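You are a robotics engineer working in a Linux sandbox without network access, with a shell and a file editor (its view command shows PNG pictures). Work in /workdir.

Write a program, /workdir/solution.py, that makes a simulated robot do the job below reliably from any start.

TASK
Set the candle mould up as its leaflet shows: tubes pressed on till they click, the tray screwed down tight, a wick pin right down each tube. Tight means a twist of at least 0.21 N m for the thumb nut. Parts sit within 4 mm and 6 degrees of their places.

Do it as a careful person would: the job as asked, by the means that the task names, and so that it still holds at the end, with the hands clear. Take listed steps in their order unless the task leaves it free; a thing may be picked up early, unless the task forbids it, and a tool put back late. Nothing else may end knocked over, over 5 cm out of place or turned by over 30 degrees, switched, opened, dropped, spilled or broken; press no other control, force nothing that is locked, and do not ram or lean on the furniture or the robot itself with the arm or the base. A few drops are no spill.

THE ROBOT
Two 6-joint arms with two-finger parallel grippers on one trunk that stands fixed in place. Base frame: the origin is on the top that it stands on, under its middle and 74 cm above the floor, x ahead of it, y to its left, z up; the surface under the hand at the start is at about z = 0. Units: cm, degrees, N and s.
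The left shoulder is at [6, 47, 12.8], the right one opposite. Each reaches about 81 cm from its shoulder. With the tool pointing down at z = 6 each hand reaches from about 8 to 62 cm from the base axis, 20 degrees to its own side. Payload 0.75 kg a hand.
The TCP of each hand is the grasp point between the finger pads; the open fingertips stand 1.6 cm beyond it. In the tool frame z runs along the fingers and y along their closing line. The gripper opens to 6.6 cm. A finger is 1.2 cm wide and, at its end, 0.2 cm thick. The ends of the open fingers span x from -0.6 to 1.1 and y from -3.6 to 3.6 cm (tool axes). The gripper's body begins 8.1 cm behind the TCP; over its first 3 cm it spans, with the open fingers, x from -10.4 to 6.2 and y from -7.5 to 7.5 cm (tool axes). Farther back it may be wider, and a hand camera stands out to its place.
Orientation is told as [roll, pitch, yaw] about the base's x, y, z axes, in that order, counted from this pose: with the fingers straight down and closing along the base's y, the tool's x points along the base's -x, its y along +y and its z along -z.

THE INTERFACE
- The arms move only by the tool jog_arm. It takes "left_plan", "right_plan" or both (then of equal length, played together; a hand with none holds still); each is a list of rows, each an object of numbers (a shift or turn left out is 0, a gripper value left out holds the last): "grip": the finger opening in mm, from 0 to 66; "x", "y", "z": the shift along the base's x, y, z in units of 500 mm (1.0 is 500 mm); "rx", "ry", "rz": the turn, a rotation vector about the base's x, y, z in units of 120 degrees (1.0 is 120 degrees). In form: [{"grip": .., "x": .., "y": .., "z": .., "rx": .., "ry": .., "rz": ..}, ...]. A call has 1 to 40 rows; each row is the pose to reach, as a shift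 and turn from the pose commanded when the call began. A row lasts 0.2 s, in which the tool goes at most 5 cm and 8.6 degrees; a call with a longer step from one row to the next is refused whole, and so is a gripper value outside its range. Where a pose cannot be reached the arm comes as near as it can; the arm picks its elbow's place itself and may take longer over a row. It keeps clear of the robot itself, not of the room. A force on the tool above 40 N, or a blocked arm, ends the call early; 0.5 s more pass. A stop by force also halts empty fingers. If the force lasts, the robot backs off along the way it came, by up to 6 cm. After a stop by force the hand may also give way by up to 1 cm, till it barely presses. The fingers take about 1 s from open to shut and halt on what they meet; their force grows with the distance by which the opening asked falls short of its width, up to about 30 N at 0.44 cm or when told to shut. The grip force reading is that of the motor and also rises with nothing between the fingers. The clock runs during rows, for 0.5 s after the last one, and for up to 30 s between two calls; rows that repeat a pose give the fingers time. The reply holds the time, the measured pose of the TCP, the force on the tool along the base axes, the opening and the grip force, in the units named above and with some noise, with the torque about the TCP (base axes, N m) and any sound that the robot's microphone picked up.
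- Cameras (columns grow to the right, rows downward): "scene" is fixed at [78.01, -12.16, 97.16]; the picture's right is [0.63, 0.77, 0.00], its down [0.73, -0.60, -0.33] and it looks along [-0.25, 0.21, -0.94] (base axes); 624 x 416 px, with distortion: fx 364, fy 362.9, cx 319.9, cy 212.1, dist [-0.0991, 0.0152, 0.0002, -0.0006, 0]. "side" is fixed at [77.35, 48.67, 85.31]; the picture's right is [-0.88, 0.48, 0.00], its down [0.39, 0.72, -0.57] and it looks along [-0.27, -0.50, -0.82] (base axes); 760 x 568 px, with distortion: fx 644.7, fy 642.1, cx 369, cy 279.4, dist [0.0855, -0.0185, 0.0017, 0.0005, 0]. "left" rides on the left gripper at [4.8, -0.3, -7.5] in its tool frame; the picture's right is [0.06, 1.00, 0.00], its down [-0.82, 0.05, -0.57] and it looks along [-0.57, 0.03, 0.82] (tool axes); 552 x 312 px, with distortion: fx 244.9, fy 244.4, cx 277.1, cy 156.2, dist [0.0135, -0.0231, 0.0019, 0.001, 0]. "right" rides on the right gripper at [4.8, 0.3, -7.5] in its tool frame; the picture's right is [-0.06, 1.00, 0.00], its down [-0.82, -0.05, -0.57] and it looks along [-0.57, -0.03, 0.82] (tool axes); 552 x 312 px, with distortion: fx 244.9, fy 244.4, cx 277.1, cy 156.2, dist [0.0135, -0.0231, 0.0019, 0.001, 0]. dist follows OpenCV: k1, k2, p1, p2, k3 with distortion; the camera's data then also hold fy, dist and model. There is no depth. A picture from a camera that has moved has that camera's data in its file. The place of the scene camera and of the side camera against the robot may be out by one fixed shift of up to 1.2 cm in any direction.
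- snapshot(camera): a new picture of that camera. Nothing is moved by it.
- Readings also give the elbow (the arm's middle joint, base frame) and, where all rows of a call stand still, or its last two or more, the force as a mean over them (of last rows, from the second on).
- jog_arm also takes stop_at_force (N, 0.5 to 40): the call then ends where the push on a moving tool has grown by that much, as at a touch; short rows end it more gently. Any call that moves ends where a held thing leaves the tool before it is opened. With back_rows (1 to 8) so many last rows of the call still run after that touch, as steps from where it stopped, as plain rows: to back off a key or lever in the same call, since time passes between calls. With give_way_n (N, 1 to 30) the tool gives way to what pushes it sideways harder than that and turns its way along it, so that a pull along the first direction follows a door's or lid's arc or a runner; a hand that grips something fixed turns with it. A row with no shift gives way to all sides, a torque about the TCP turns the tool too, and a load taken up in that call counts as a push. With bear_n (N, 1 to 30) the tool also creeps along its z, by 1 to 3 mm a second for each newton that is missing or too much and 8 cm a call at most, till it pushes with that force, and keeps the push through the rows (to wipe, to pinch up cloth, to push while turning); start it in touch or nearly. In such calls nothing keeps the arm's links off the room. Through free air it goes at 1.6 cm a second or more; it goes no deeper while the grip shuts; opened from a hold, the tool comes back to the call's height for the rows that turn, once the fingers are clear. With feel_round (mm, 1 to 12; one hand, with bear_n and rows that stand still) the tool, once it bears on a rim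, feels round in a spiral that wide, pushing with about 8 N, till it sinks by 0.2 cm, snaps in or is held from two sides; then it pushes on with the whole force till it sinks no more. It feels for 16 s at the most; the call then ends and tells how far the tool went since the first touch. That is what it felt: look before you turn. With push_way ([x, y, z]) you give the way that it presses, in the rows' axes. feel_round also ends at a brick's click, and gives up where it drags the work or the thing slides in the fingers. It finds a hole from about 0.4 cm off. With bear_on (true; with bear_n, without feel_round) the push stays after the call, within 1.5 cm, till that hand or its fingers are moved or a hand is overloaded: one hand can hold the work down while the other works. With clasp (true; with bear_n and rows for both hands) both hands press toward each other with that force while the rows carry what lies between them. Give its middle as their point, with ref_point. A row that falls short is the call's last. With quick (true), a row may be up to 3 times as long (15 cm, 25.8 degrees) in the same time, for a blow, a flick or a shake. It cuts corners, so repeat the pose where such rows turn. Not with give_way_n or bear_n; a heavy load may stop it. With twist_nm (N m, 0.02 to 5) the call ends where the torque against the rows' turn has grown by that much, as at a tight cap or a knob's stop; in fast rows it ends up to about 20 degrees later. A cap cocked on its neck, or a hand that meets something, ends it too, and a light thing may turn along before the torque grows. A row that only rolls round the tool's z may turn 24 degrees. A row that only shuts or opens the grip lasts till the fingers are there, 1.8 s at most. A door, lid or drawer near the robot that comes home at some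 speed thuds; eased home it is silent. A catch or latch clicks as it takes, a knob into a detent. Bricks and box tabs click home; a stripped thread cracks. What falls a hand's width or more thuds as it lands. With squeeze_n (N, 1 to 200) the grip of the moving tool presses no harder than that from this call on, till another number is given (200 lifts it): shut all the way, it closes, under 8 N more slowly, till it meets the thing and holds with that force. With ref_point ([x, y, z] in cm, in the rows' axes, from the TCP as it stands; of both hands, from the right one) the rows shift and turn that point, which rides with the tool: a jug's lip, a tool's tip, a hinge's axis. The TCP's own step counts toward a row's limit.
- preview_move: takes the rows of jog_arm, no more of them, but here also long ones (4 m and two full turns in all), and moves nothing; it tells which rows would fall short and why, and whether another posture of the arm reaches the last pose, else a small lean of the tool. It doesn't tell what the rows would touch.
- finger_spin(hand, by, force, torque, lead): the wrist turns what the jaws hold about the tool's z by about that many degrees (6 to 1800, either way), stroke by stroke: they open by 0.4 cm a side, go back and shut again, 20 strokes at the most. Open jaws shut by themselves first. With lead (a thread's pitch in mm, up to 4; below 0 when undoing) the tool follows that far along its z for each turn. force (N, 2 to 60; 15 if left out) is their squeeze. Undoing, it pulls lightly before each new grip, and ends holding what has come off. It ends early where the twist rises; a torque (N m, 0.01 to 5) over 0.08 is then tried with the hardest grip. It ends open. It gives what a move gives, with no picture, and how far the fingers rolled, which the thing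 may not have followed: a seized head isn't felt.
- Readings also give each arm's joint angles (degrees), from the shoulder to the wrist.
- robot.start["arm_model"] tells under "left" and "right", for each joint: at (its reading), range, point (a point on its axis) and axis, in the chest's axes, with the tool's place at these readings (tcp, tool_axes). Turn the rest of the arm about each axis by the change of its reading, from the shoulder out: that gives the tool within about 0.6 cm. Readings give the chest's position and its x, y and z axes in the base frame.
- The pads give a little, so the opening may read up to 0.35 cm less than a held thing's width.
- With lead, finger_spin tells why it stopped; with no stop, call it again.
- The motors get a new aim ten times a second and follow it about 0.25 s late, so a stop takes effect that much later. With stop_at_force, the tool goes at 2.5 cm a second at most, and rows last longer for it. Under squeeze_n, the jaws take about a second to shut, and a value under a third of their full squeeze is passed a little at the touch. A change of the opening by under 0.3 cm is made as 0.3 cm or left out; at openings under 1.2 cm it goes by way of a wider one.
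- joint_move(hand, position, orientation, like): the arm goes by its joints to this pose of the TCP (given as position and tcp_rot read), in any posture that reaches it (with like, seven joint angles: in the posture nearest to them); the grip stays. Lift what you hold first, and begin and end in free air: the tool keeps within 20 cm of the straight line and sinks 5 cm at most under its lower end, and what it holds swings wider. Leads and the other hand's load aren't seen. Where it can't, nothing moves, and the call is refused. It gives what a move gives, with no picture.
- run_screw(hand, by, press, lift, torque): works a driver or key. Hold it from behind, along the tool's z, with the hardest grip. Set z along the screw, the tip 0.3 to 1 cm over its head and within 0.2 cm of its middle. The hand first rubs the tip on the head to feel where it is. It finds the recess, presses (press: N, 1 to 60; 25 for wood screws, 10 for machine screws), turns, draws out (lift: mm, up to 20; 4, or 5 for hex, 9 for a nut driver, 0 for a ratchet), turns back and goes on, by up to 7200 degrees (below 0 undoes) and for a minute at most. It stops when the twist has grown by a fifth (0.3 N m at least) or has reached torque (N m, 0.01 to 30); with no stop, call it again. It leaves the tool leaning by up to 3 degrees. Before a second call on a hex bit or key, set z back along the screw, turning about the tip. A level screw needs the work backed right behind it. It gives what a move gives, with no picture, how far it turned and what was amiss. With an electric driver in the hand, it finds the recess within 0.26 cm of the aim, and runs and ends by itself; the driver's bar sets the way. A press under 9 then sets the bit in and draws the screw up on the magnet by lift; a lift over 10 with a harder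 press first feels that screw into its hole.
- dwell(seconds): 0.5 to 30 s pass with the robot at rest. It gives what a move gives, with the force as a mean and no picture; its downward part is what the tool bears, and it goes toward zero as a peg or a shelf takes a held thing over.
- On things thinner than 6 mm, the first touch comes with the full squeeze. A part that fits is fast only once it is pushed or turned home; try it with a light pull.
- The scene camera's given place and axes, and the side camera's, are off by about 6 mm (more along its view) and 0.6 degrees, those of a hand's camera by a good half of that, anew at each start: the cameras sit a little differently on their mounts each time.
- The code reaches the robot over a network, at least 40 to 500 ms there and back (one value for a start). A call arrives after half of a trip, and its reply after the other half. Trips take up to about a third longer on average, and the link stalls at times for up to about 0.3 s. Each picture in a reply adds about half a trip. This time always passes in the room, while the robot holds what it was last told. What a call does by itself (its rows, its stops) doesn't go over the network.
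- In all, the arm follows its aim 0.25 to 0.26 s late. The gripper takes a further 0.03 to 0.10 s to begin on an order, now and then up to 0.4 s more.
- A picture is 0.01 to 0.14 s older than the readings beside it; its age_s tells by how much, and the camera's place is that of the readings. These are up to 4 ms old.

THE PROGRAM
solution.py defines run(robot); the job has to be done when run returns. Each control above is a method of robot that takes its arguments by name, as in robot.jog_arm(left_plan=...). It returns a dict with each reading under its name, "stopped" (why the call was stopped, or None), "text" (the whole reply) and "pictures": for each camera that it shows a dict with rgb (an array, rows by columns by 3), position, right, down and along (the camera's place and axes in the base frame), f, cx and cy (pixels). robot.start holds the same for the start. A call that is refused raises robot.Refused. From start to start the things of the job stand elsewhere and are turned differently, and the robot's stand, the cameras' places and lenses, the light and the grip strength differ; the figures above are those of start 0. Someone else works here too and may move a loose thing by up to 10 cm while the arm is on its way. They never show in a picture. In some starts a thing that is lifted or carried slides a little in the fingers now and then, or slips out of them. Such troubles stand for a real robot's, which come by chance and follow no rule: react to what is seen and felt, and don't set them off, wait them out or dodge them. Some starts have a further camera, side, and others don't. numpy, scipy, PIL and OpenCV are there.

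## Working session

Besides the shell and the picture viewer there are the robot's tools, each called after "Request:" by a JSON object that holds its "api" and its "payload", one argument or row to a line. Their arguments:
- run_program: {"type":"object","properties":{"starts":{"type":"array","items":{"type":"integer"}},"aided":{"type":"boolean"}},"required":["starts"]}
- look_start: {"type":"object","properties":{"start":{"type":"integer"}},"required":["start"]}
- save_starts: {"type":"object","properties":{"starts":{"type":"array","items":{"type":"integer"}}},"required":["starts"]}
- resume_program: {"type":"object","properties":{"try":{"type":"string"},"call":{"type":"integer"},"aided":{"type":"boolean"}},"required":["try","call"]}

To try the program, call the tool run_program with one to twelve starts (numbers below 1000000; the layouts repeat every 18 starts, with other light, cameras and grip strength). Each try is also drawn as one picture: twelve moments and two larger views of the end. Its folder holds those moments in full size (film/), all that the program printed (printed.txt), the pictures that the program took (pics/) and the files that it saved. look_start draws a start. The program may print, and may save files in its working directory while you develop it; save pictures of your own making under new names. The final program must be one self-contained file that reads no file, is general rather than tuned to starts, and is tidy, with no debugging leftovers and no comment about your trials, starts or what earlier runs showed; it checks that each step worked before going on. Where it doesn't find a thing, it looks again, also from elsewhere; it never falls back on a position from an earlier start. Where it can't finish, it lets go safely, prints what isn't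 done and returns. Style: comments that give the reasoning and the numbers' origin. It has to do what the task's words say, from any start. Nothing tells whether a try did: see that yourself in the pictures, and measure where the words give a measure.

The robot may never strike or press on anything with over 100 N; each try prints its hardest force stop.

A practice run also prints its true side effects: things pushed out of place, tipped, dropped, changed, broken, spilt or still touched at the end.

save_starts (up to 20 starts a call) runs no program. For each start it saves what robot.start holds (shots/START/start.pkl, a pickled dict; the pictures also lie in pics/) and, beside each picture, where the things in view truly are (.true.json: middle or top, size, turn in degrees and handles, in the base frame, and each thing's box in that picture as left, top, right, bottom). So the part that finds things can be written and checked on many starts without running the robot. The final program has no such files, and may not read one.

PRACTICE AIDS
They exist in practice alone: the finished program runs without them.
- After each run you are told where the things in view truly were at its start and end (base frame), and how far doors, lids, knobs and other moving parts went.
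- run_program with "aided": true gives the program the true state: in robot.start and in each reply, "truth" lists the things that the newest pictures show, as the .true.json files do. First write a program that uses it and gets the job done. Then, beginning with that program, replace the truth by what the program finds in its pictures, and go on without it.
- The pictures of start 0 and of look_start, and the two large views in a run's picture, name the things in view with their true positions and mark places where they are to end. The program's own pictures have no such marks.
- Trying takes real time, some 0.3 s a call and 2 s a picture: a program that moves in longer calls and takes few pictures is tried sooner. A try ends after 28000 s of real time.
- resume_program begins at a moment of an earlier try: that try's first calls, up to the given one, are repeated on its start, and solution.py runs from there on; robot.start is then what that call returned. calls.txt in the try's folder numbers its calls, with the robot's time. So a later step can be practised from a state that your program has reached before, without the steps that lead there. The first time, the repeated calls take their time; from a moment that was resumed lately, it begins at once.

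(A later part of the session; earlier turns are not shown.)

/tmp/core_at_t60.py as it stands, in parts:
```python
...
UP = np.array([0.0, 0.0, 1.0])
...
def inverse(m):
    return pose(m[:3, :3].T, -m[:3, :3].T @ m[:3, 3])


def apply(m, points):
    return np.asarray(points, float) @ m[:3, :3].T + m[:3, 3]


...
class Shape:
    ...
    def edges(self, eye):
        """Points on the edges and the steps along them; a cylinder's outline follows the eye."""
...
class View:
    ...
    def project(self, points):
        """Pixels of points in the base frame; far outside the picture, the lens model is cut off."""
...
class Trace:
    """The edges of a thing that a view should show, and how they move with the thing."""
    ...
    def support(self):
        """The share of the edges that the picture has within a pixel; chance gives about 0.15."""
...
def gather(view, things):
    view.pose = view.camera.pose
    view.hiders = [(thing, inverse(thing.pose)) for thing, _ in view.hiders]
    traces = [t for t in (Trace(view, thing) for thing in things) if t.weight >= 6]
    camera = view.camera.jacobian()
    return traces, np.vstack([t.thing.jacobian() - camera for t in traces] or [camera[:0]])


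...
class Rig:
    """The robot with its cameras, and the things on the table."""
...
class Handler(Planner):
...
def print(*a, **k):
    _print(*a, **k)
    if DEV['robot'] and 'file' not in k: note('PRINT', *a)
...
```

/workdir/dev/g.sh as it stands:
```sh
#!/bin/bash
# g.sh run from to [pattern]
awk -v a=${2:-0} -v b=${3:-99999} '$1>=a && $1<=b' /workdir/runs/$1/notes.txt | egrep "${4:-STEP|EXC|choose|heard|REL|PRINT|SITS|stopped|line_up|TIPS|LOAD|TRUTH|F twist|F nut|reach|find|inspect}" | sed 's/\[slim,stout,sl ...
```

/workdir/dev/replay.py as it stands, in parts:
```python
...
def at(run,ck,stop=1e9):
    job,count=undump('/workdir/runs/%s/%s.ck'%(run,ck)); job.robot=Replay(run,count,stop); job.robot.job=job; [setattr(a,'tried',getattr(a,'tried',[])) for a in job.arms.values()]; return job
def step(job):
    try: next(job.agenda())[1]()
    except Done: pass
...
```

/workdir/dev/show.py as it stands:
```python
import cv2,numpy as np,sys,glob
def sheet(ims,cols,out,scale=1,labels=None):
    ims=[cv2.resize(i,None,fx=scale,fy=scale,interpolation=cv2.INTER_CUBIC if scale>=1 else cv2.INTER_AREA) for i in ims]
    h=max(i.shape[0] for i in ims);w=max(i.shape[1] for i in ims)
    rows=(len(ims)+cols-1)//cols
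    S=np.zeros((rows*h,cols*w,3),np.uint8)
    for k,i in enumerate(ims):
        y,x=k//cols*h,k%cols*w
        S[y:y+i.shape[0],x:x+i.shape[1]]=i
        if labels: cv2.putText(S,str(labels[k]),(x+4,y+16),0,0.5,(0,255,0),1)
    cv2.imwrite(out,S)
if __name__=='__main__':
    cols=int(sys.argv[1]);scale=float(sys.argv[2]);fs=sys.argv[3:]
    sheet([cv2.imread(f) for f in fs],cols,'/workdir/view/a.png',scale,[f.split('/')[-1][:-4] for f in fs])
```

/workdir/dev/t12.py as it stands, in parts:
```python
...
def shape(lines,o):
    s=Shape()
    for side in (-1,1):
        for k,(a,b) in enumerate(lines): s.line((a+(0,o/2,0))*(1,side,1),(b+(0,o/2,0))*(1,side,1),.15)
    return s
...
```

```bash
cd /workdir; W=210 dev/g.sh 046_start86 970 1335 'STEP|PRINT|SITS|choose ->|inspect|find |REL|line_up|TIPS|stopped|height|LOAD' | grep -v "None (0.0s)" | cut -c1-190 | head -90
```

```text
 970 STEP not all wick pins are in
 975 find [] [33. 69. 15. 51.] -> [] (0.1s)
 978 inspect left pin -> pin (0.7s)
 987 LOAD pin slid 1 moved [-0.09 -0.02 0.03] [0.23 0.58 0.19] open 1.15 t 2161
1001 LOAD pin slid 1 moved [-0.11 -0.01 0.42] [ 0.43 -5.13 0.33] open 1.15 t 2205
1009 LOAD pin slid 0.1 moved [ 0. -0.01 -0. ] [-0.06 0.12 -0.06] open 1.15 t 2214
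1016 LOAD pin slid 0.1 moved [ 0.01 -0.01 0. ] [-0.07 0.09 -0.07] open 1.15 t 2221
1016 line_up left [right,left] @[-7.9 0. -9.4] -> 0.17 (18.4s)
1016 TIPS [-0.11 0.05 10. ] tilt [-1.85 -0.01]
1021 LOAD pin slid 0.1 moved [-0.06 -0.02 0.09] [-1.11 -0.07 -1.07] open 1.15 t 2226
1029 LOAD pin slid 0.1 moved [-0. 0. 0.01] [ 0.03 -0.07 0.03] open 1.15 t 2234
1032 LOAD pin slid 0.1 moved [-0. 0. 0.] [ 0.02 -0.01 0.02] open 1.15 t 2236
1032 line_up left [right,left] @[-7.9 0. -9.4] -> 0.08 (11.7s)
1032 TIPS [-0.16 0.06 10.12] tilt [-2.01 -0.16]
1035 LOAD pin slid 0.4 moved [ 0. -0. -0.01] [-0.01 -0.03 -0.01] open 1.15 t 2239
1035 TIPS [-0.14 0.09 8.91] tilt [-2.81 -1.16]
1035 height pin @[-7.9 0. -9.4] -> 8.91 (0.0s)
1038 LOAD pin slid 0.4 moved [ 0.02 -0. -0.13] [-0.66 0.43 -0.62] open 1.15 t 2243
1039 PRINT Trouble: the pin slipped out of the fingers
1041 STEP not all wick pins are in
1046 find [pin] [33. 69. 15. 51.] -> [None] (8.8s)
1051 inspect left pin -> pin (0.7s)
1060 LOAD pin slid 1 moved [ 0. -0.03 -0.1 ] [-0.14 0.72 -0.11] open 1.17 t 2292
1073 LOAD pin slid 1 moved [-0.05 -0.03 0.07] [ 0.28 -0.41 0.23] open 1.17 t 2331
1081 LOAD pin slid 0.1 moved [ 0.03 0.01 -0.04] [ 0.04 -0.08 0.03] open 1.17 t 2340
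1087 LOAD pin slid 0.1 moved [-0. 0. 0.] [0. 0.13 0. ] open 1.17 t 2346
1087 line_up left [right,left] @[-7.9 0. -9.4] -> 0.09 (16.5s)
1087 TIPS [-0.12 0.04 9.94] tilt [-0.46 0.3 ]
1092 LOAD pin slid 0.1 moved [-0. 0. -0.01] [0. 0.13 0. ] open 1.17 t 2350
1093 line_up left [right,left] @[-7.9 0. -9.4] -> 0.08 (0.9s)
1093 TIPS [-0.14 0.05 9.96] tilt [-0.34 0.29]
1096 LOAD pin slid 0.4 moved [ 0.03 -0.01 0.03] [ 0.02 -0.19 0.01] open 1.17 t 2353
1096 TIPS [-0.1 0.01 9.3 ] tilt [-1. -0.34]
1096 height pin @[-7.9 0. -9.4] -> 9.30 (0.0s)
1102 LOAD pin slid 1 moved [ 0.06 0. -0.18] [-0.38 0.82 -0.3 ] open 1.17 t 2364
1107 LOAD pin slid 0.1 moved [ 0.01 -0. -0.02] [-0.08 -0.51 -0.06] open 1.17 t 2368
1112 LOAD pin slid 0.1 moved [ 0. -0. -0.] [0.07 0.1 0.06] open 1.17 t 2373
1112 line_up left [right,left] @[-7.9 0. -9.4] -> 0.05 (11.2s)
1112 TIPS [-0.13 0.06 9.98] tilt [-0.32 0.27]
1115 LOAD pin slid 0.4 moved [-0.02 0. 0.07] [-0.05 -0.82 -0.04] open 1.17 t 2376
1115 TIPS [0.06 0.07 8.69] tilt [-1.95 -0.49]
1115 height pin @[-7.9 0. -9.4] -> 8.69 (0.0s)
1118 LOAD pin slid 0.4 moved [ 0.03 0.01 -0.08] [-0.02 -0.51 -0.01] open 1.17 t 2379
1121 LOAD pin slid 0.4 moved [0. 0.01 0.01] [-0.03 -2.3 -0.01] open 1.17 t 2382
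1125 REL pin [-0.08 -0.04 0.24] tilt [0.17 0.19]
1127 REL pin [-0.12 -0.02 0.11] tilt [-1.29 0.05]
1127 SITS True
1127 STEP not all wick pins are in
1132 find [pin] [33. 69. 15. 51.] -> [None] (8.9s)
1137 inspect left pin -> pin (1.2s)
1144 LOAD pin slid 1 moved [-0.01 -0.03 -0.05] [-0.15 0.59 -0.13] open 1.17 t 2425
1151 LOAD pin slid 1 moved [ 0.07 -0. -0.14] [ 0.43 -0.07 0.36] open 1.17 t 2439
1158 LOAD pin slid 0.1 moved [0. 0. 0.01] [-0.01 -0.12 -0.01] open 1.17 t 2446
1158 line_up left [right,left] @[-2.8 0. -9.4] -> 0.03 (14.4s)
1158 TIPS [-0.11 0.05 9.88] tilt [-0.53 -0.57]
1161 LOAD pin slid 0.4 moved [ 0.06 0. -0.1 ] [0. 0.15 0. ] open 1.17 t 2449
1161 TIPS [-0.06 0.01 8.72] tilt [-1.67 -1.07]
1161 height pin @[-2.8 0. -9.4] -> 8.72 (0.0s)
1164 LOAD pin slid 0.4 moved [-0.06 -0. 0.04] [0.04 0.6 0.04] open 1.17 t 2452
1167 LOAD pin slid 0.4 moved [0.04 0. 0.02] [-0.03 -0.38 -0.03] open 1.17 t 2455
1171 REL pin [ 0.01 -0.07 0.55] tilt [0.36 0.5 ]
1176 REL pin [-0.03 -0.03 0.42] tilt [-1.49 2.63]
1181 REL pin [-0.05 0.02 0.49] tilt [-1.04 0.68]
1183 REL pin [-0.01 -0.05 0.43] tilt [-1.31 2.27]
1183 SITS False
1183 PRINT Trouble: the pin isn't right down
1183 STEP not all wick pins are in
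1186 inspect left pin -> pin (0.7s)
1195 LOAD pin slid 1 moved [-0.09 -0.04 0.01] [-0.46 -3.43 -0.38] open 1.15 t 2495
1206 LOAD pin slid 1 moved [-0. 0.01 0.01] [0.5 2.97 0.4 ] open 1.15 t 2512
1214 LOAD pin slid 0.1 moved [0.01 0.01 0.03] [-0.03 0. -0.03] open 1.15 t 2521
1218 LOAD pin slid 0.1 moved [ 0. 0. -0.] [-0.03 0.18 -0.02] open 1.15 t 2524
1225 LOAD pin slid 0.1 moved [-0.01 0. 0. ] [-0. -0.16 -0. ] open 1.15 t 2532
1225 line_up left [right,left] @[-2.8 0. -9.4] -> 0.03 (21.7s)
1225 TIPS [-0.1 0.03 9.93] tilt [0.7 0.12]
1228 LOAD pin slid 0.4 moved [ 0. 0. -0.03] [-0.14 0.31 -0.11] open 1.15 t 2534
1228 TIPS [-0.06 0.05 8.58] tilt [-0.11 -0.65]
1228 height pin @[-2.8 0. -9.4] -> 8.58 (0.0s)
1231 LOAD pin slid 0.4 moved [-0.02 -0.01 0.01] [ 0.07 -0.21 0.06] open 1.15 t 2538
1234 LOAD pin slid 0.4 moved [-0.01 -0. 0.02] [-0. -0.86 0. ] open 1.17 t 2541
1238 REL pin [0.05 0.06 0.18] tilt [0.23 0.02]
1240 REL pin [0.1 0.05 0.33] tilt [-0.01 3.65]
1240 SITS True
1240 STEP not all wick pins are in
1245 find [pin] [33. 69. 15. 51.] -> [None] (9.9s)
1248 inspect left pin -> pin (0.8s)
1255 LOAD pin slid 1 moved [-0.04 -0.06 -0.05] [0.01 0.48 0.01] open 1.17 t 2578
1262 LOAD pin slid 1 moved [-0.03 0. 0.07] [-0.03 0.16 -0.03] open 1.17 t 2587
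1266 LOAD pin slid 0.1 moved [-0.01 0. 0.02] [-0.06 -0.17 -0.05] open 1.17 t 2590
1273 LOAD pin slid 0.1 moved [0.01 0. 0.01] [ 0. -0.1 0. ] open 1.17 t 2597
```

```bash
cd /workdir; W=230 dev/g.sh 046_start86 1273 1400 'STEP|PRINT|SITS|choose|inspect|find |REL|TIPS|stopped' | grep -v "None (0.0s)" | cut -c1-210 | head -50;  W=230 dev/g.sh 046_start86 970 1250 'choose' | grep -v "None (0" | cut -c1-200; ls runs/046_start86/o | awk -F_ '$1>=1033 && $1<=1052' | tr '\n' ' '; W=200 dev/g.sh 046_start86 1036 1041 . 
```

```text
1283 TIPS [-0.08 -0.1 9.96] tilt [-0.97 0.12]
1286 TIPS [-0.08 -0.03 8.67] tilt [-1.93 -0.71]
1296 REL pin [-0.06 -0.09 1.12] tilt [0.54 0.95]
1301 REL pin [-0.07 0.1 0.99] tilt [-3.12 4.74]
1306 REL pin [-0.14 0.37 0.35] tilt [-3.02 5.83]
1308 REL pin [-0.57 0.16 0.86] tilt [-5.43 2.45]
1308 SITS False
1308 PRINT Trouble: the pin isn't right down
1308 STEP not all wick pins are in
1308 choose [pin,pin,pin] -> Plan(1.4 left pin take 0.2 [42.71 9.66 14.13]/43 give 0.8 [42.9 10.28 13.31]/40) goal @[ 2.8 0. -9.4] (0.6s)
1311 inspect left pin -> pin (0.7s)
1337 TIPS [-0.1 -0.07 9.94] tilt [-0.01 0.15]
1363 TIPS [-0.04 -0.09 9.9 ] tilt [-0.69 -0.65]
1366 TIPS [-0.15 0.06 8.8 ] tilt [-0.6 -2.01]
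1376 REL pin [-0.01 -0.06 0.1 ] tilt [0.08 0.14]
1378 REL pin [ 0.05 -0.06 -0.19] tilt [ 0.64 -1.44]
1378 SITS True
1378 STEP not all wick pins are in
1383 find [pin] [33. 69. 15. 51.] -> [None] (8.6s)
1386 find [pin] [15. 51. 15. 51.] -> [None] (11.2s)
1389 find [pin] [33. 69. -3. 33.] -> ['[43.8 -1.52 11.71]/92'] (8.2s)
1389 choose [pin,pin,pin,pin] [@[ 7.9 0. -9.4]] True -> None (2.5s)
1389 choose [pin,pin,pin,pin] -> None (3.2s)
1392 find [] [33. 69. 33. 69.] -> [] (0.1s)
1392 choose [pin,pin,pin,pin] [@[ 7.9 0. -9.4]] True -> None (2.7s)
1392 choose [pin,pin,pin,pin] -> None (3.4s)
1395 find [] [51. 87. 15. 51.] -> [] (0.1s)
1395 choose [pin,pin,pin,pin] [@[ 7.9 0. -9.4]] True -> None (2.6s)
1395 choose [pin,pin,pin,pin] -> None (3.2s)
1398 find [] [15. 51. -3. 33.] -> [] (0.1s)
1398 choose [pin,pin,pin,pin] [@[ 7.9 0. -9.4]] True -> None (2.6s)
1398 choose [pin,pin,pin,pin] -> None (3.2s)
 975 choose [pin,pin,pin,pin] -> Plan(2.1 left pin take 0.1 [45.2 26.52 12.29]/40 give 1.5 [43.51 0.39 13.31]/41) goal @[-7.9 0. -9.4] (4.5s)
1046 choose [pin,pin,pin,pin] -> Plan(2.1 left pin take 0.1 [45.44 30.52 12.29]/40 give 1.5 [43.65 0.38 13.39]/41) goal @[-7.9 0. -9.4] (4.0s)
1132 choose [pin,pin,pin,pin] -> Plan(1.4 left pin take 0.1 [45.58 34.91 12.29]/40 give 0.8 [42.87 4.62 13.37]/40) goal @[-2.8 0. -9.4] (1.8s)
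1183 choose [pin,pin] -> Plan(1.7 left pin take 0.4 [42.87 4.66 13.75]/42 give 0.8 [42.85 4.68 13.36]/40) goal @[-2.8 0. -9.4] (1.5s)
1245 choose [pin,pin,pin,pin] -> Plan(1.4 left pin take 0.1 [45.73 39.31 12.29]/40 give 0.8 [42.91 10.24 13.3 ]/40) goal @[ 2.8 0. -9.4] (0.7s)
1034_right.jpg 1035_left.jpg 1037_right.jpg 1038_left.jpg 1042_scene.jpg 1043_side.jpg 1046_left.jpg 1051_left.jpg 1037 look right foot 0.90 tray 0.81 tubeB 0.97 pinB 0.93
1038 look left foot 0.37 tray 0.97 tubeB 0.95
1038 LOAD pin slid 0.4 moved [ 0.02 -0. -0.13] [-0.66 0.43 -0.62] open 1.15 t 2243
1039 PRINT Trouble: the pin slipped out of the fingers
1039 > recover
1039 > shed left
1039 > shed left
1039 > let_go left
1040 < jog_arm {} left hand out of reach, approached as far as the arm can: row 1 (row 1: the arm can't take that pose from this posture; short by 0.0 cm and 3.0 degrees)
1040 grip left 2.28 -> open 2.30 6.60 (3.7s)
1041 > shed right
1041 > shed right
1041 CHECKPOINT c1041 time 2252 real 2988
1041 STEP not all wick pins are in
1041 choose [] [@[-7.9 0. -9.4],@[-2.8 0. -9.4],@[ 2.8 0. -9.4],@[ 7.9 0. -9.4]] True -> None (0.0s)
1041 choose [] -> None (0.0s)
1041 > hunt [pin,pin,pin,pin] [50.7 32.9 -0. ] 
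```

```bash
cd /workdir; ls runs/046_start86/o | awk -F_ '$1>=1052 && $1<=1130' | tr '\n' ' '; python3 dev/show.py 3 0.55 runs/046_start86/o/{1037_right,1038_left,1042_scene,1043_side,1120_right,1126_right}.jpg
```

```text
1053_left.jpg 1060_left.jpg 1071_right.jpg 1072_right.jpg 1073_left.jpg 1080_right.jpg 1081_left.jpg 1086_right.jpg 1087_left.jpg 1090_right.jpg 1091_right.jpg 1092_left.jpg 1095_right.jpg 1096_left.jpg 1100_right.jpg 1101_right.jpg 1102_left.jpg 1106_right.jpg 1107_left.jpg 1111_right.jpg 1112_left.jpg 1114_right.jpg 1115_left.jpg 1117_right.jpg 1118_left.jpg 1120_right.jpg 1121_left.jpg 1126_right.jpg 1127_left.jpg 1128_scene.jpg 1129_side.jpg 
```

View /workdir/view/a.png

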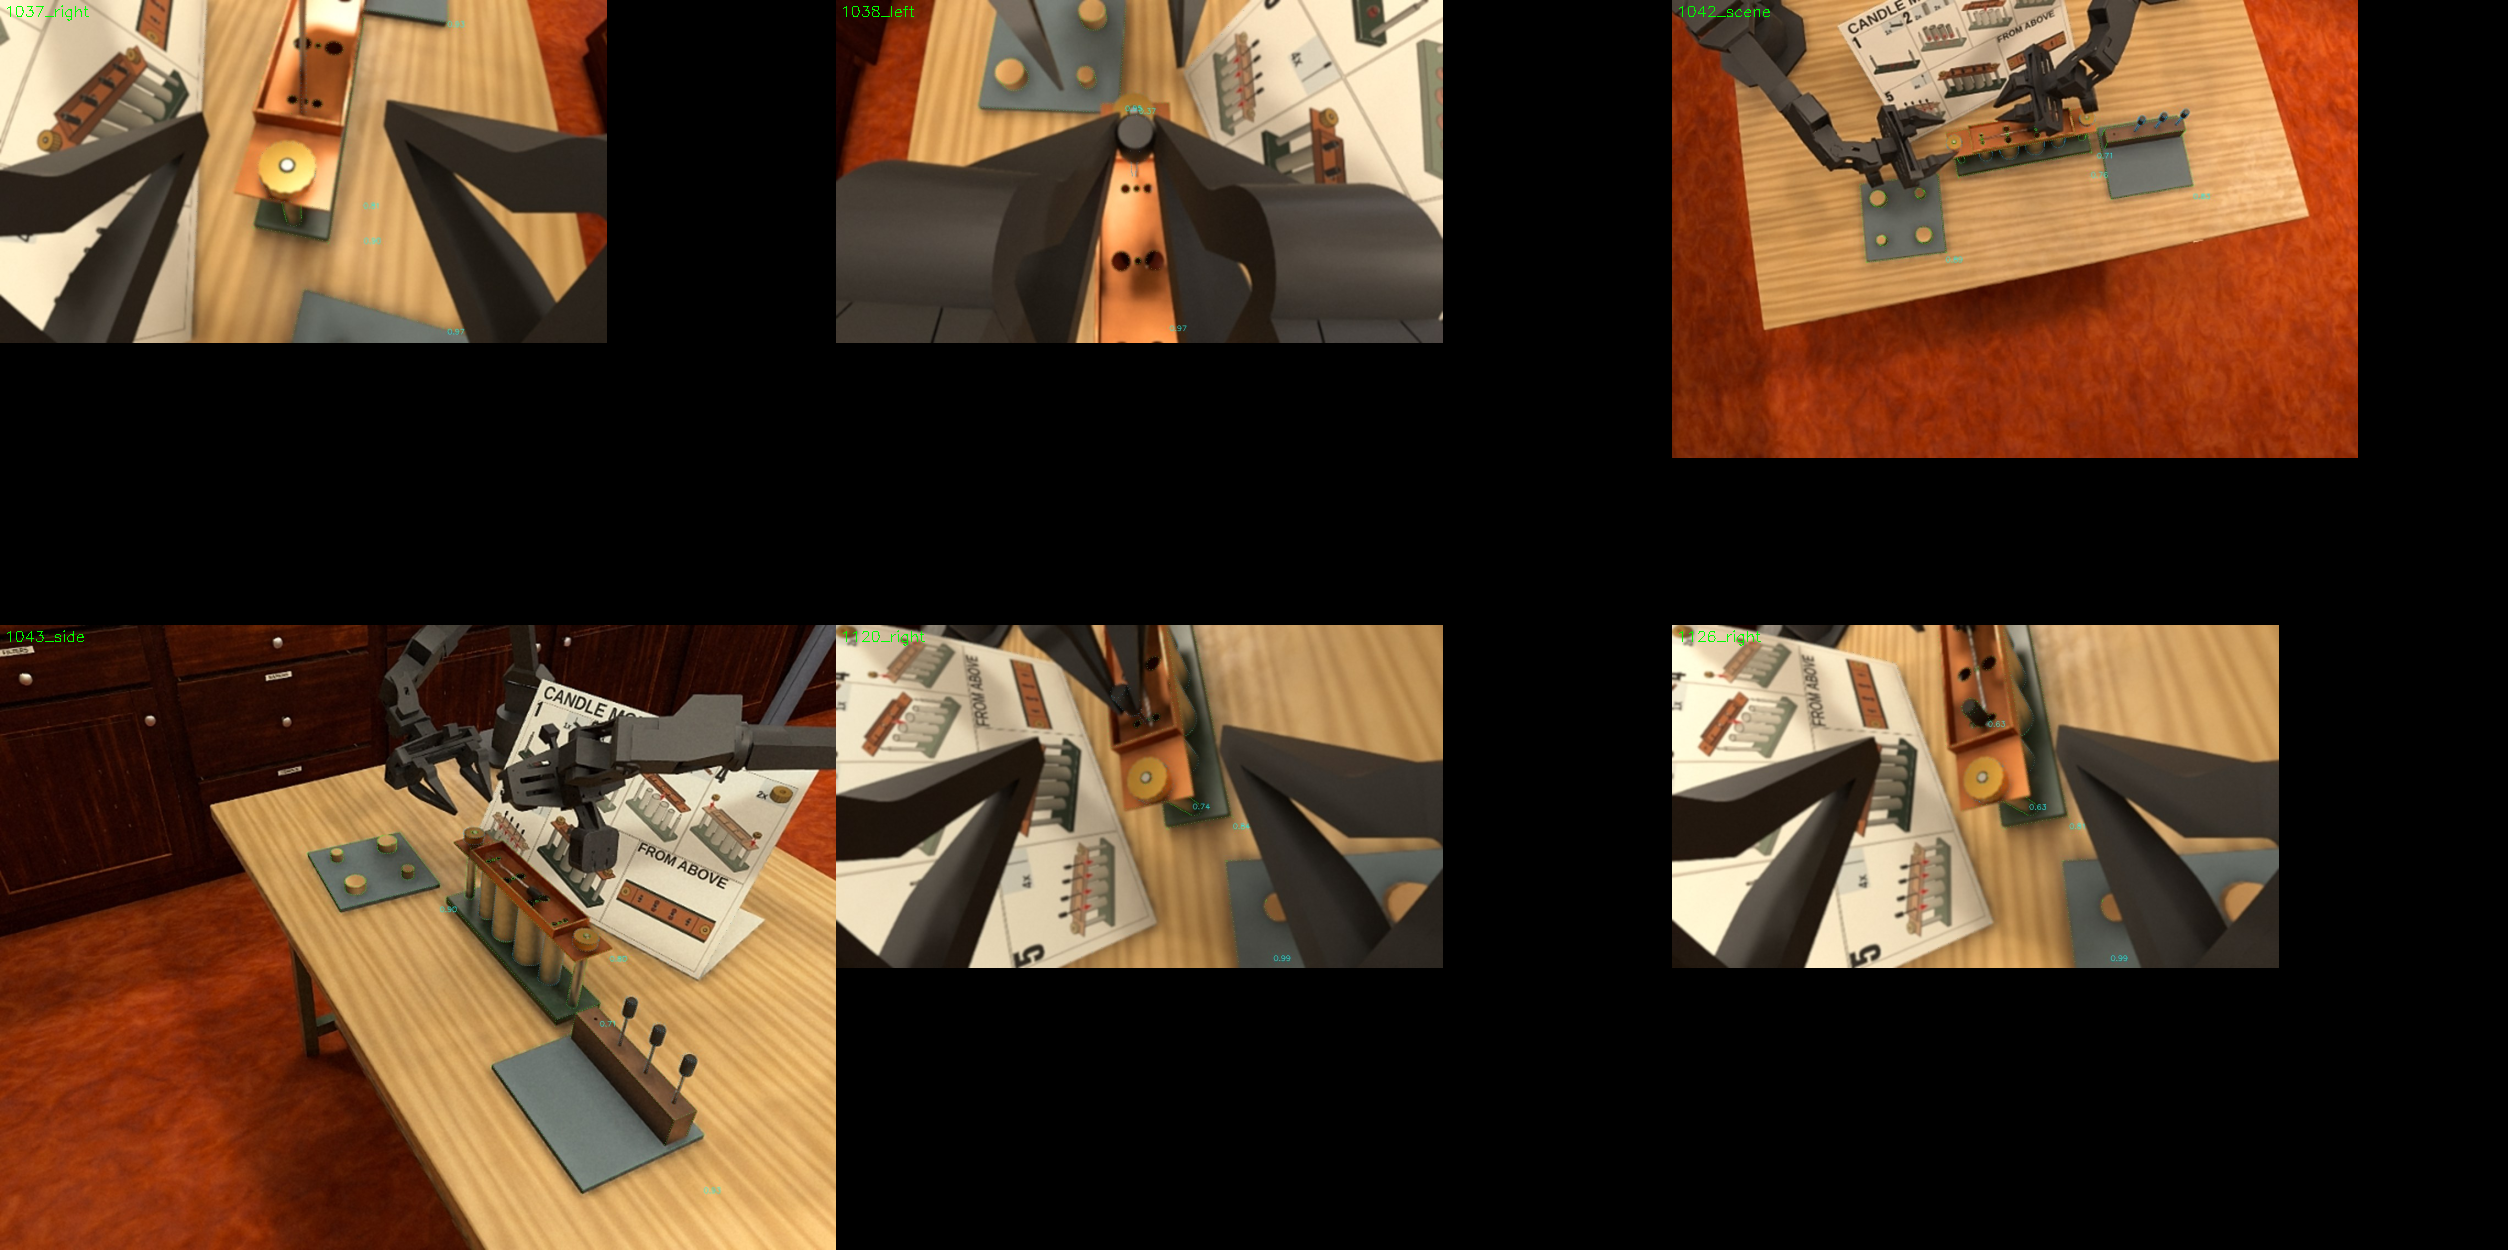

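```bash
cd /workdir; cat dev/crop.py | head -12; ls runs/046_start86/o | awk -F_ '$1>=985 && $1<=1038' | tr '\n' ' '; W=200 dev/g.sh 046_start86 986 1039 'look|watch|sink|enter|bring' | head -40
```

```text
import cv2,sys
sys.path.insert(0,'/workdir/dev')
from show import sheet
# usage: cols scale file:x,y,w,h ...
cols=int(sys.argv[1]);sc=float(sys.argv[2]);ims=[];lab=[]
for a in sys.argv[3:]:
    f,b=a.split(':');x,y,w,h=map(int,b.split(','))
    ims.append(cv2.imread(f)[y:y+h,x:x+w]);lab.append(f.split('/')[-1][:-4]+' '+b)
sheet(ims,cols,'/workdir/view/a.png',sc,lab)
0987_left.jpg 0999_right.jpg 1000_right.jpg 1001_left.jpg 1008_right.jpg 1009_left.jpg 1015_right.jpg 1016_left.jpg 1019_right.jpg 1020_right.jpg 1021_left.jpg 1028_right.jpg 1029_left.jpg 1031_right.jpg 1032_left.jpg 1034_right.jpg 1035_left.jpg 1037_right.jpg 1038_left.jpg  987 look left tray 0.90 tubeB 0.98 pinB 0.97
 987 > bring left [43.45 -0.54 1.93]/179
 995 > watch left .. [[43.51 0.29 13.42]/39,[43.65 4.73 18.83]/39] left
 999 look right foot 0.77 tray 0.84 tubeB 0.95
1000 look right foot 0.83 tray 0.85 tubeB 0.94
1001 look left foot 0.50 tray 0.86 tubeB 0.94
1008 look right foot 0.78 tray 0.81 tubeB 0.93
1009 look left foot 0.50 tray 0.88 tubeB 0.96
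1015 look right foot 0.72 tray 0.82 tubeB 0.90
1016 look left foot 0.44 tray 0.91 tubeB 0.93
1016 > watch left .. [[43.51 0.29 13.42]/39,[43.65 4.73 18.83]/39] right
1019 look right foot 0.89 tray 0.81 tubeB 1.00 pinB 0.89
1020 look right foot 0.88 tray 0.79 tubeB 1.00 pinB 0.92
1021 look left foot 0.50 tray 0.91 tubeB 0.93
1028 look right foot 0.90 tray 0.79 tubeB 0.97 pinB 0.97
1029 look left foot 0.45 tray 0.93 tubeB 0.95
1031 look right foot 0.89 tray 0.79 tubeB 1.00 pinB 0.92
1032 look left foot 0.45 tray 0.95 tubeB 0.95
1034 look right foot 0.90 tray 0.82 tubeB 0.97 pinB 0.87
1035 look left foot 0.50 tray 0.90 tubeB 0.95
1037 look right foot 0.90 tray 0.81 tubeB 0.97 pinB 0.93
1038 look left foot 0.37 tray 0.97 tubeB 0.95
```

```bash
cd /workdir/dev; cat > t61.py <<'E'
from replay import *
from show import sheet
core.note=lambda *a: None
run,ck,stop=sys.argv[1],sys.argv[2],int(sys.argv[3]); want=set(map(int,sys.argv[4].split(',')))
j=at(run,ck,stop); ims=[]; labs=[]; views=[]
_v=Rig.view
def view(s,name,p=None):
    v=_v(s,name,p); v.n=j.robot.count; v.name=name; views.append(v); return v
Rig.view=view
_l=Handler.look_at_load
def lal(s,arm,cams,slid):
    try: _l(s,arm,cams,slid)
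    finally:
      t=arm.load
      for v in views[-len(cams):]:
        gather(v,[]); tr=Trace(v,t); print(v.n,v.name,'w %.0f sup %.2f'%(tr.weight,tr.support()),'eye',np.round(apply(inverse(j.tray.pose),v.eye),1),'tip',np.round(apply(inverse(j.tray.pose),t.place),2))
        if v.n in want:
            c=v.project(t.place+UP*1.5).astype(int); r=42; S=5
            i=cv2.resize(v.rgb[...,::-1],None,fx=S,fy=S,interpolation=cv2.INTER_CUBIC)
            for p in tr.uv[::2]: cv2.circle(i,tuple(((p+.5)*S).astype(int).tolist()),1,(0,255,0),-1)
            cv2.circle(i,tuple(((v.project(t.place)+.5)*S).astype(int).tolist()),3,(255,0,0),-1)
            ims.append(i[max(0,(c[1]-r)*S):(c[1]+r)*S,max(0,(c[0]-r)*S):(c[0]+r)*S]); labs.append('%d %s'%(v.n,v.name))
Handler.look_at_load=lal
try: step(j)
except Exception as e: print('EXC',e)
sheet(ims,4,'/workdir/view/a.png',1,labs)
E
ls ../runs/046_start86/*.ck | tr '\n' ' '; python3 t61.py 046_start86 c0970 1039 1015,1016,1031,1032,1034,1035,1037,1038 2>&1 | tail -22
```

```text
../runs/046_start86/c0000.ck ../runs/046_start86/c0027.ck ../runs/046_start86/c0093.ck ../runs/046_start86/c0138.ck ../runs/046_start86/c0188.ck ../runs/046_start86/c0209.ck ../runs/046_start86/c0271.ck ../runs/046_start86/c0299.ck ../runs/046_start86/c0403.ck ../runs/046_start86/c0450.ck ../runs/046_start86/c0491.ck ../runs/046_start86/c0694.ck ../runs/046_start86/c0754.ck ../runs/046_start86/c0970.ck ../runs/046_start86/c1041.ck ../runs/046_start86/c1127.ck ../runs/046_start86/c1183.ck ../runs/046_start86/c1240.ck ../runs/046_start86/c1308.ck ../runs/046_start86/c1378.ck ../runs/046_start86/c1468.ck ../runs/046_start86/c1559.ck ../runs/046_start86/c1649.ck ../runs/046_start86/c1739.ck ../runs/046_start86/c1829.ck 987 left w 16 sup 0.78 eye [19.4 -0.6 20.3] tip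 [18.97 -2.24  0.24]
1000 right w 39 sup 0.80 eye [-18.7   1.9  13.9] tip [-7.16 -0.05  0.34]
1001 left w 23 sup 0.56 eye [-6.4 -0.1 20.9] tip [-7.16 -0.05  0.34]
1008 right w 42 sup 0.83 eye [-18.8   1.9  13.9] tip [-8.1   0.1   0.41]
1009 left w 23 sup 0.52 eye [-6.2 -0.2 20.8] tip [-8.1   0.1   0.41]
1015 right w 40 sup 0.73 eye [-18.8   1.9  13.9] tip [-7.97  0.05  0.62]
1016 left w 23 sup 0.49 eye [-6.  -0.3 21. ] tip [-7.97  0.05  0.62]
1020 right w 40 sup 0.80 eye [-18.8  -1.9  14.1] tip [-7.99  0.33  0.63]
1021 left w 24 sup 0.52 eye [-6.  -0.3 21.2] tip [-7.99  0.33  0.63]
1028 right w 40 sup 0.93 eye [-18.7  -1.9  14.2] tip [-8.03  0.07  0.73]
1029 left w 24 sup 0.58 eye [-6.1 -0.2 21.3] tip [-8.03  0.07  0.73]
1031 right w 40 sup 0.90 eye [-18.7  -1.9  14.2] tip [-8.02  0.06  0.74]
1032 left w 24 sup 0.56 eye [-6.1 -0.2 21.3] tip [-8.02  0.06  0.74]
1034 right w 45 sup 0.93 eye [-18.8  -1.9  14.2] tip [-8.    0.09 -0.47]
1035 left w 23 sup 0.57 eye [-6.3 -0.5 20.1] tip [-8.    0.09 -0.47]
1037 right w 44 sup 0.93 eye [-18.8  -1.9  14.2] tip [-8.79 -0.02 -0.64]
1038 left w 22 sup 0.59 eye [-4.9  0.3 19.5] tip [-8.79 -0.02 -0.64]
EXC the pin slipped out of the fingers
```

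View /workdir/view/a.png

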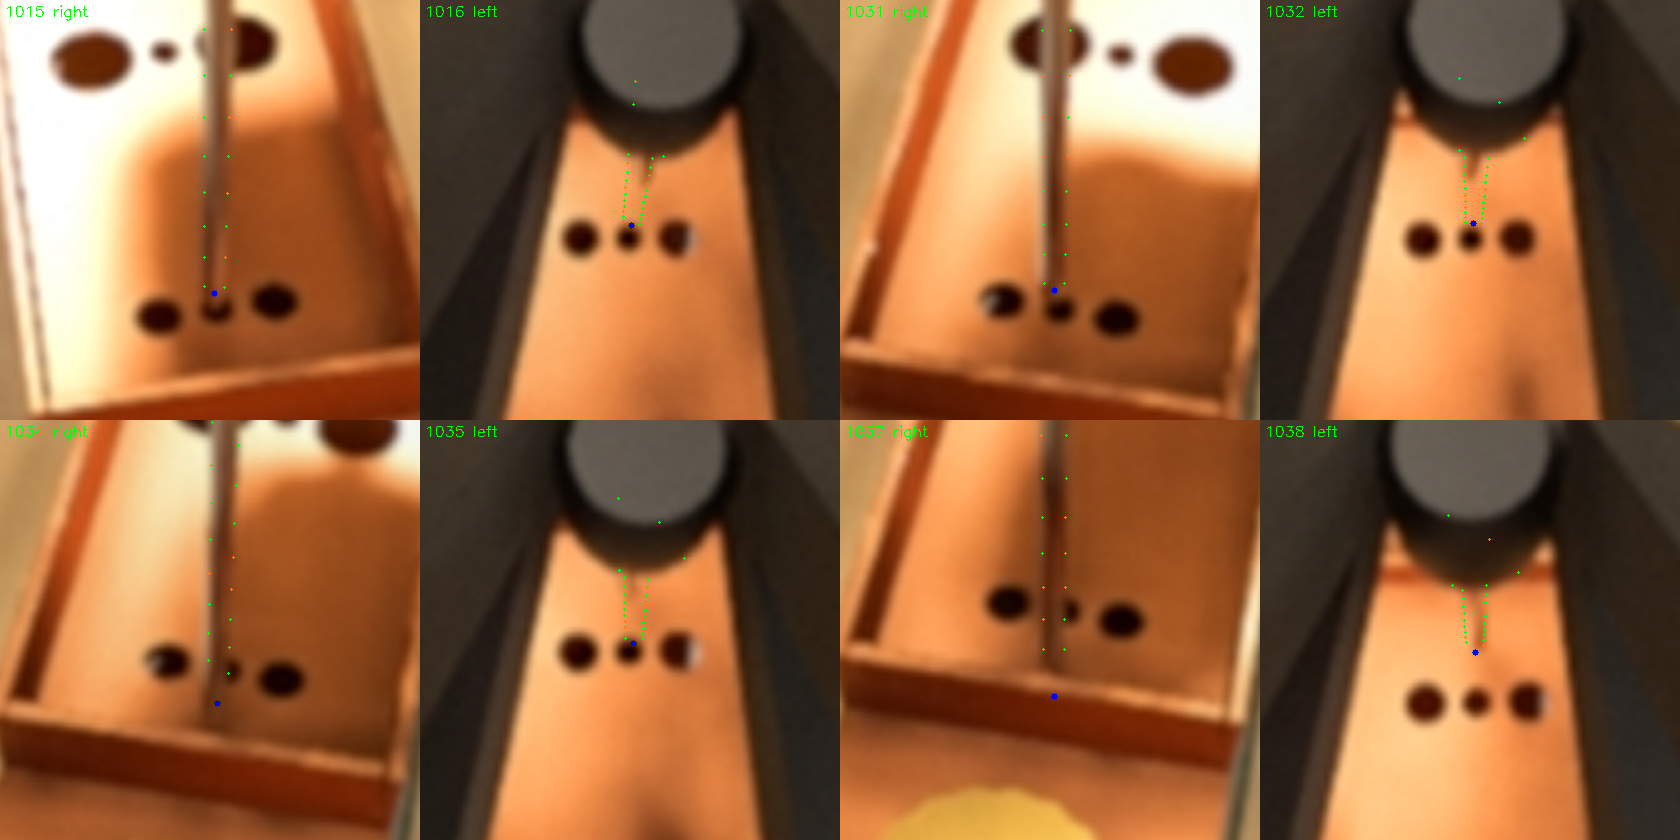

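```bash
cd /workdir; grep -n "def pin_shape" -A12 src/b_shapes.py; grep -n "class Shape" -A112 src/b_shapes.py; grep -n "def finger_outlines" -A14 src/b_shapes.py; grep -n "PIN_" src/b_shapes.py | head -4; cat /tmp/t60.txt
```

```text
184:def pin_shape():
185-    s = Shape("black", around(PIN_HEAD_RADIUS, (PIN_LENGTH - 0.6, PIN_LENGTH - 1.5)))
186-    neck, chamfer = PIN_LENGTH - PIN_HEAD, 0.22
187-    s.cylinder(0, 0, 0, neck, 0.14, rims=(False, False))
188-    s.cylinder(0, 0, neck, PIN_LENGTH, PIN_HEAD_RADIUS - chamfer / 2)
189-    s.outlined.pop()  # its ends are narrower than its outline
190-    s.cylinder(0, 0, neck + chamfer, PIN_LENGTH - chamfer, PIN_HEAD_RADIUS)
191-    return s
192-
193-
194-def tube_board_shape():
195-    s = Shape("slate", grid((-7.5, -2, 2, 7.5), (-7.5, -2, 2, 7.5), [BOARD_TOP]))
196-    s.box((-8.5, -8.5, 0), (8.5, 8.5, BOARD_TOP))
7:class Shape:
8-    STEP = 0.4  # between the points along an edge: 3 to 10 pixels in a hand camera
9-
10-    def __init__(self, paint=None, spots=(), bore=0.0):
11-        self.paint, self.spots = paint, np.reshape(spots, (-1, 3))  # points that have that colour
12-        self.bore = bore  # the radius of the hole through its cylinder
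13-        self.points, self.steps = np.zeros((0, 3)), np.zeros((0, 3))
14-        self.boxes, self.cylinders, self.outlined = [], [], []
15-
16-    def _add(self, points, steps):
17-        self.points, self.steps = np.vstack([self.points, points]), np.vstack([self.steps, steps])
18-
19-    def line(self, a, b, step=STEP):
20-        a, b = np.array(a, float), np.array(b, float)
21-        n = max(1, round(norm(b - a) / step))
22-        self._add(a + (np.arange(n)[:, None] + 0.5) / n * (b - a), np.tile((b - a) / n, (n, 1)))
23-
24-    def ring(self, x, y, z, radius):
25-        n = max(10, round(2 * math.pi * radius / 0.3))
26-        a = np.arange(n) * 2 * math.pi / n
27-        out = np.c_[np.cos(a), np.sin(a), 0 * a] * radius
28-        self._add(out + (x, y, z), np.cross(UP, out) * 2 * math.pi / n)
29-
30-    def outline(self, x0, x1, y0, y1, z):
31-        corners = [(x0, y0, z), (x1, y0, z), (x1, y1, z), (x0, y1, z)]
32-        for a, b in zip(corners, corners[1:] + corners[:1]):
33-            self.line(a, b)
34-
35-    def box(self, low, high, edges=True):
36-        self.boxes.append((np.array(low, float), np.array(high, float)))
37-        if edges:  # but not the lower ones, which shadows blur
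38-            self.outline(low[0], high[0], low[1], high[1], high[2])
39-            for x, y in itertools.product((low[0], high[0]), (low[1], high[1])):
40-                self.line((x, y, low[2]), (x, y, high[2]))
41-
42-    def cylinder(self, x, y, z0, z1, radius, top_radius=None, rims=(True, True)):
43-        top_radius = top_radius or radius
44-        self.cylinders.append((x, y, z0, z1, min(radius, top_radius)))
45-        self.outlined.append((x, y, z0, z1, radius, top_radius))
46-        for wanted, z, r in zip(rims, (z0, z1), (radius, top_radius)):
47-            if wanted:
48-                self.ring(x, y, z, r)
49-
50-    def edges(self, eye):
51-        """Points on the edges and the steps along them; a cylinder's outline follows the eye."""
52-        points, steps = [self.points], [self.steps]
53-        for x, y, z0, z1, r0, r1 in self.outlined:
54-            toward = math.atan2(eye[1] - y, eye[0] - x)
55-            aside = math.acos(r0 / max(r0, math.hypot(eye[0] - x, eye[1] - y)))
56-            n = max(2, round((z1 - z0) / 0.3))
57-            t = (np.arange(n) + 0.5) / n
58-            r = r0 + (r1 - r0) * t
59-            for a in (toward + aside, toward - aside):
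60-                points.append(np.c_[x + r * math.cos(a), y + r * math.sin(a), z0 + (z1 - z0) * t])
61-                steps.append(np.tile(UP * (z1 - z0) / n, (n, 1)))
62-        return np.vstack(points), np.vstack(steps)
63-
64-    def hides(self, points, eye, grow):
65-        """Which points lie behind the shape, grown by `grow`, as seen from the eye."""
66-        d = eye - points
67-        d[np.abs(d) < 1e-9] = 1e-9
68-        hidden = np.zeros(len(points), bool)
69-        for low, high in self.boxes:
70-            rim = np.maximum(grow, (low - high) / 4)
71-            a, b = (low - rim - points) / d, (high + rim - points) / d
72-            hidden |= np.minimum(a, b).max(1).clip(0) < np.maximum(a, b).min(1).clip(None, 1)
73-        flat = (d[:, :2] ** 2).sum(1)
74-        for x, y, z0, z1, r in self.cylinders:
75-            o = points[:, :2] - (x, y)
76-            middle = -(o * d[:, :2]).sum(1) / flat
77-            half, free = (np.sqrt((middle ** 2 - ((o * o).sum(1) - radius ** 2) / flat).clip(0))
78-                          for radius in (r + grow, max(0, self.bore - grow) * (self.bore > 0)))
79-            a, b = (z0 - grow - points[:, 2]) / d[:, 2], (z1 + grow - points[:, 2]) / d[:, 2]
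80-            enters = np.maximum(middle - half, np.minimum(a, b)).clip(0)
81-            leaves = np.minimum(middle + half, np.maximum(a, b)).clip(None, 1)
82-            hidden |= (enters < leaves) & ((enters < middle - free) | (leaves > middle + free))
83-        return hidden
84-
85-    def distance(self, points):
86-        """From each point to the shape; below 0 inside."""
87-        best = np.full(len(points), np.inf)
88-        gaps = [np.abs(points - (low + high) / 2) - (high - low) / 2 for low, high in self.boxes]
89-        gaps += [np.c_[np.hypot(points[:, 0] - x, points[:, 1] - y) - r,
90-                       np.abs(points[:, 2] - (z0 + z1) / 2) - (z1 - z0) / 2]
91-                 for x, y, z0, z1, r in self.cylinders]
92-        for gap in gaps:
93-            outside = np.sqrt((gap.clip(0) ** 2).sum(1))
94-            best = np.minimum(best, outside + gap.max(1).clip(None, 0))
95-        return best
96-
97-    def balls(self):
98-        """The shape as rows of x, y, z, radius, for when it is carried."""
99-        rows = [np.c_[self.points[::3], np.full(len(self.points[::3]), 0.05)]]
100-        for x, y, z0, z1, r in self.cylinders:
101-            rows += [[x, y, z, r] for z in np.arange(z0 + r, z1 - r, max(r, 0.8))]
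102-        return np.vstack(rows)
103-
104-    def bounds(self):
105-        """The middle and radius of a ball that holds the shape."""
106-        ends = [c for box in self.boxes for c in box]
107-        for x, y, z0, z1, r in self.cylinders:
108-            ends += [(x - r, y - r, z0), (x + r, y + r, z1)]
109-        low, high = np.min(ends or self.points, 0), np.max(ends or self.points, 0)
110-        return (low + high) / 2, norm(high - low) / 2
111-
112-
113-# The parts' sizes, measured by fitting these shapes to close pictures from the hand cameras.
114-# Long parts lie along their x; z is up and starts at the underside, but at a tube's middle.
115-PLATE_TOP, PLUG_TOP, POST_TOP, STUD_TOP = 1.4, 2.5, 11.0, 13.1
116-POST_X, STUD_RADIUS = 13.1, 0.39
117-THREAD_TOP, THREAD_END, PITCH = 12.2, 11.4, 0.125  # for a nut's underside; above, the stud is plain
118-SEATS = ((-7.86, "slim"), (-2.83, "stout"), (2.83, "stout"), (7.86, "slim"))
119-TUBE_RADIUS = {"slim": 1.4, "stout": 2.05}
249:def finger_outlines(opening):
250-    """Corners of the convex pieces that each finger covers in its own hand's picture."""
251-    tip = [(0.9, 0, 1.6), (-0.14, 0, 1.55), (0.9, 0.25, 1.55), (1.85, 2.3, -3.2), (-2.6, 0.55, -5.7)]
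252-    body = [(2.25, 0.9, -3.6), (2.25, 8, -3.6), (-2.6, 0.55, -5.7), (-2.6, 8, -5.7)]
253-    return [(np.array(piece) + (0, opening / 2, 0)) * (1, side, 1)
254-            for side in (-1, 1) for piece in (tip, body)]
123:PIN_LENGTH, PIN_HEAD, PIN_HEAD_RADIUS = 11.9, 2.4, 0.64
126:PIN_HOLES = [(x, 4.5) for x in (-6.6, -2.2, 2.2, 6.6)]
185:    s = Shape("black", around(PIN_HEAD_RADIUS, (PIN_LENGTH - 0.6, PIN_LENGTH - 1.5)))
186:    neck, chamfer = PIN_LENGTH - PIN_HEAD, 0.22
043_start38 0036 Tt0.63- Tl0.56- Tt0.41| Tl0.41- Fl0.18-[ 49 -31]
043_start38 0074 Tt0.64- Tl0.34- Tt0.31|[ 46 -34] Fl0.15-[ 44 -33]
043_start38 0085 Tt0.63- Tl0.37- Tt0.35|
043_start38 0133 Tt0.64- Tl0.36-
043_start38 0174 Tl0.34-
043_start53 0032 Tt0.51- Tl0.44- Tt0.43| Tl0.42- Fl0.21-[ 53 -25] Ft0.17-[ 57 -29]
043_start53 0076 Tl0.61- Tt0.47- Tt0.35|
043_start53 0119 Tl0.60- Tt0.49- Fl0.22-[ 53 -33]
043_start53 0178 Tl0.61- Ft0.21-[ 50 -32] Tl0.19|[ 52 -34] Ft0.16-[ 55 -14] Ft0.15-[ 51 -16]
043_start53 0366 Fl0.17-[ 53 -13]
043_start58 0032 Tl0.56- Tl0.53- Tt0.51- Tt0.43|
043_start58 0101 Tl0.58- Tt0.48- Tl0.47-
043_start58 0171 Tl0.55- Tl0.50- Tl0.18|[ 61 -22]
043_start58 0310 Tl0.53- Fl0.33|[ 39 -21] Fl0.17-[46 -8]
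043_start58 0384 Tl0.48-
043_start58 0585 Fl0.15-[ 52 -30] Fl0.15-[42 -5]
043_start62 0034 Tl0.62- Tl0.46- Tt0.45| Tt0.36- Fl0.15-[ 54 -23]
043_start62 0101 Tl0.63- Tt0.56- Tt0.46|
043_start62 0191 Tt0.56- Tt0.43| Ft0.16-[ 59 -23]
043_start62 0245 Tt0.58- Fl0.17|[ 56 -34]
043_start67 0032 Tl0.55- Tl0.46- Tt0.32-[ 59 -22] Fl0.23-[ 47 -11]
043_start67 0076 Tl0.51- Tt0.47-
```

```bash
cd /workdir/dev; cat > t62.py <<'E'
from replay import *
from show import sheet
core.note=lambda *a: None
run,ck,stop=sys.argv[1],sys.argv[2],int(sys.argv[3]); want=set(map(int,sys.argv[4].split(',')))
j=at(run,ck,stop); ims=[]; labs=[]; views=[]
_v=Rig.view
def view(s,name,p=None):
    v=_v(s,name,p); v.n=j.robot.count; v.name=name; views.append(v); return v
Rig.view=view
_l=Handler.look_at_load
def lal(s,arm,cams,slid):
    try: _l(s,arm,cams,slid)
    finally:
      t=arm.load
      for v in views[-len(cams):]:
        gather(v,[]); tr=Trace(v,t)
        if v.n in want:
            c=v.project(apply(t.pose,(0,0,10.3))).astype(int); r=40; S=6
            g=(255*(v.rgb[...,::-1]/255.)**.55).astype(np.uint8)
            e=cv2.morphologyEx(v.covered,cv2.MORPH_GRADIENT,np.ones((2,2),np.uint8))>0; g[e]=(g[e]*.6+(100,0,0)).astype(np.uint8)
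            i=cv2.resize(g,None,fx=S,fy=S,interpolation=cv2.INTER_CUBIC)
            P,_=t.shape.edges(apply(inverse(t.pose),v.eye))
            for p in v.project(apply(t.pose,P)): cv2.circle(i,tuple(((p+.5)*S).astype(int).tolist()),1,(0,0,255),-1)
            for p in tr.uv: cv2.circle(i,tuple(((p+.5)*S).astype(int).tolist()),2,(0,255,0),-1)
            ims.append(i[max(0,(c[1]-r)*S):(c[1]+r)*S,max(0,(c[0]-r)*S):(c[0]+r)*S]); labs.append('%d %s'%(v.n,v.name))
Handler.look_at_load=lal
try: step(j)
except Exception as e: print('EXC',e)
sheet(ims,3,'/workdir/view/a.png',1,labs)
E
python3 t62.py 046_start86 c0970 1017 987,1001,1016 2>&1 | tail -3
```

```text
(no output)
```

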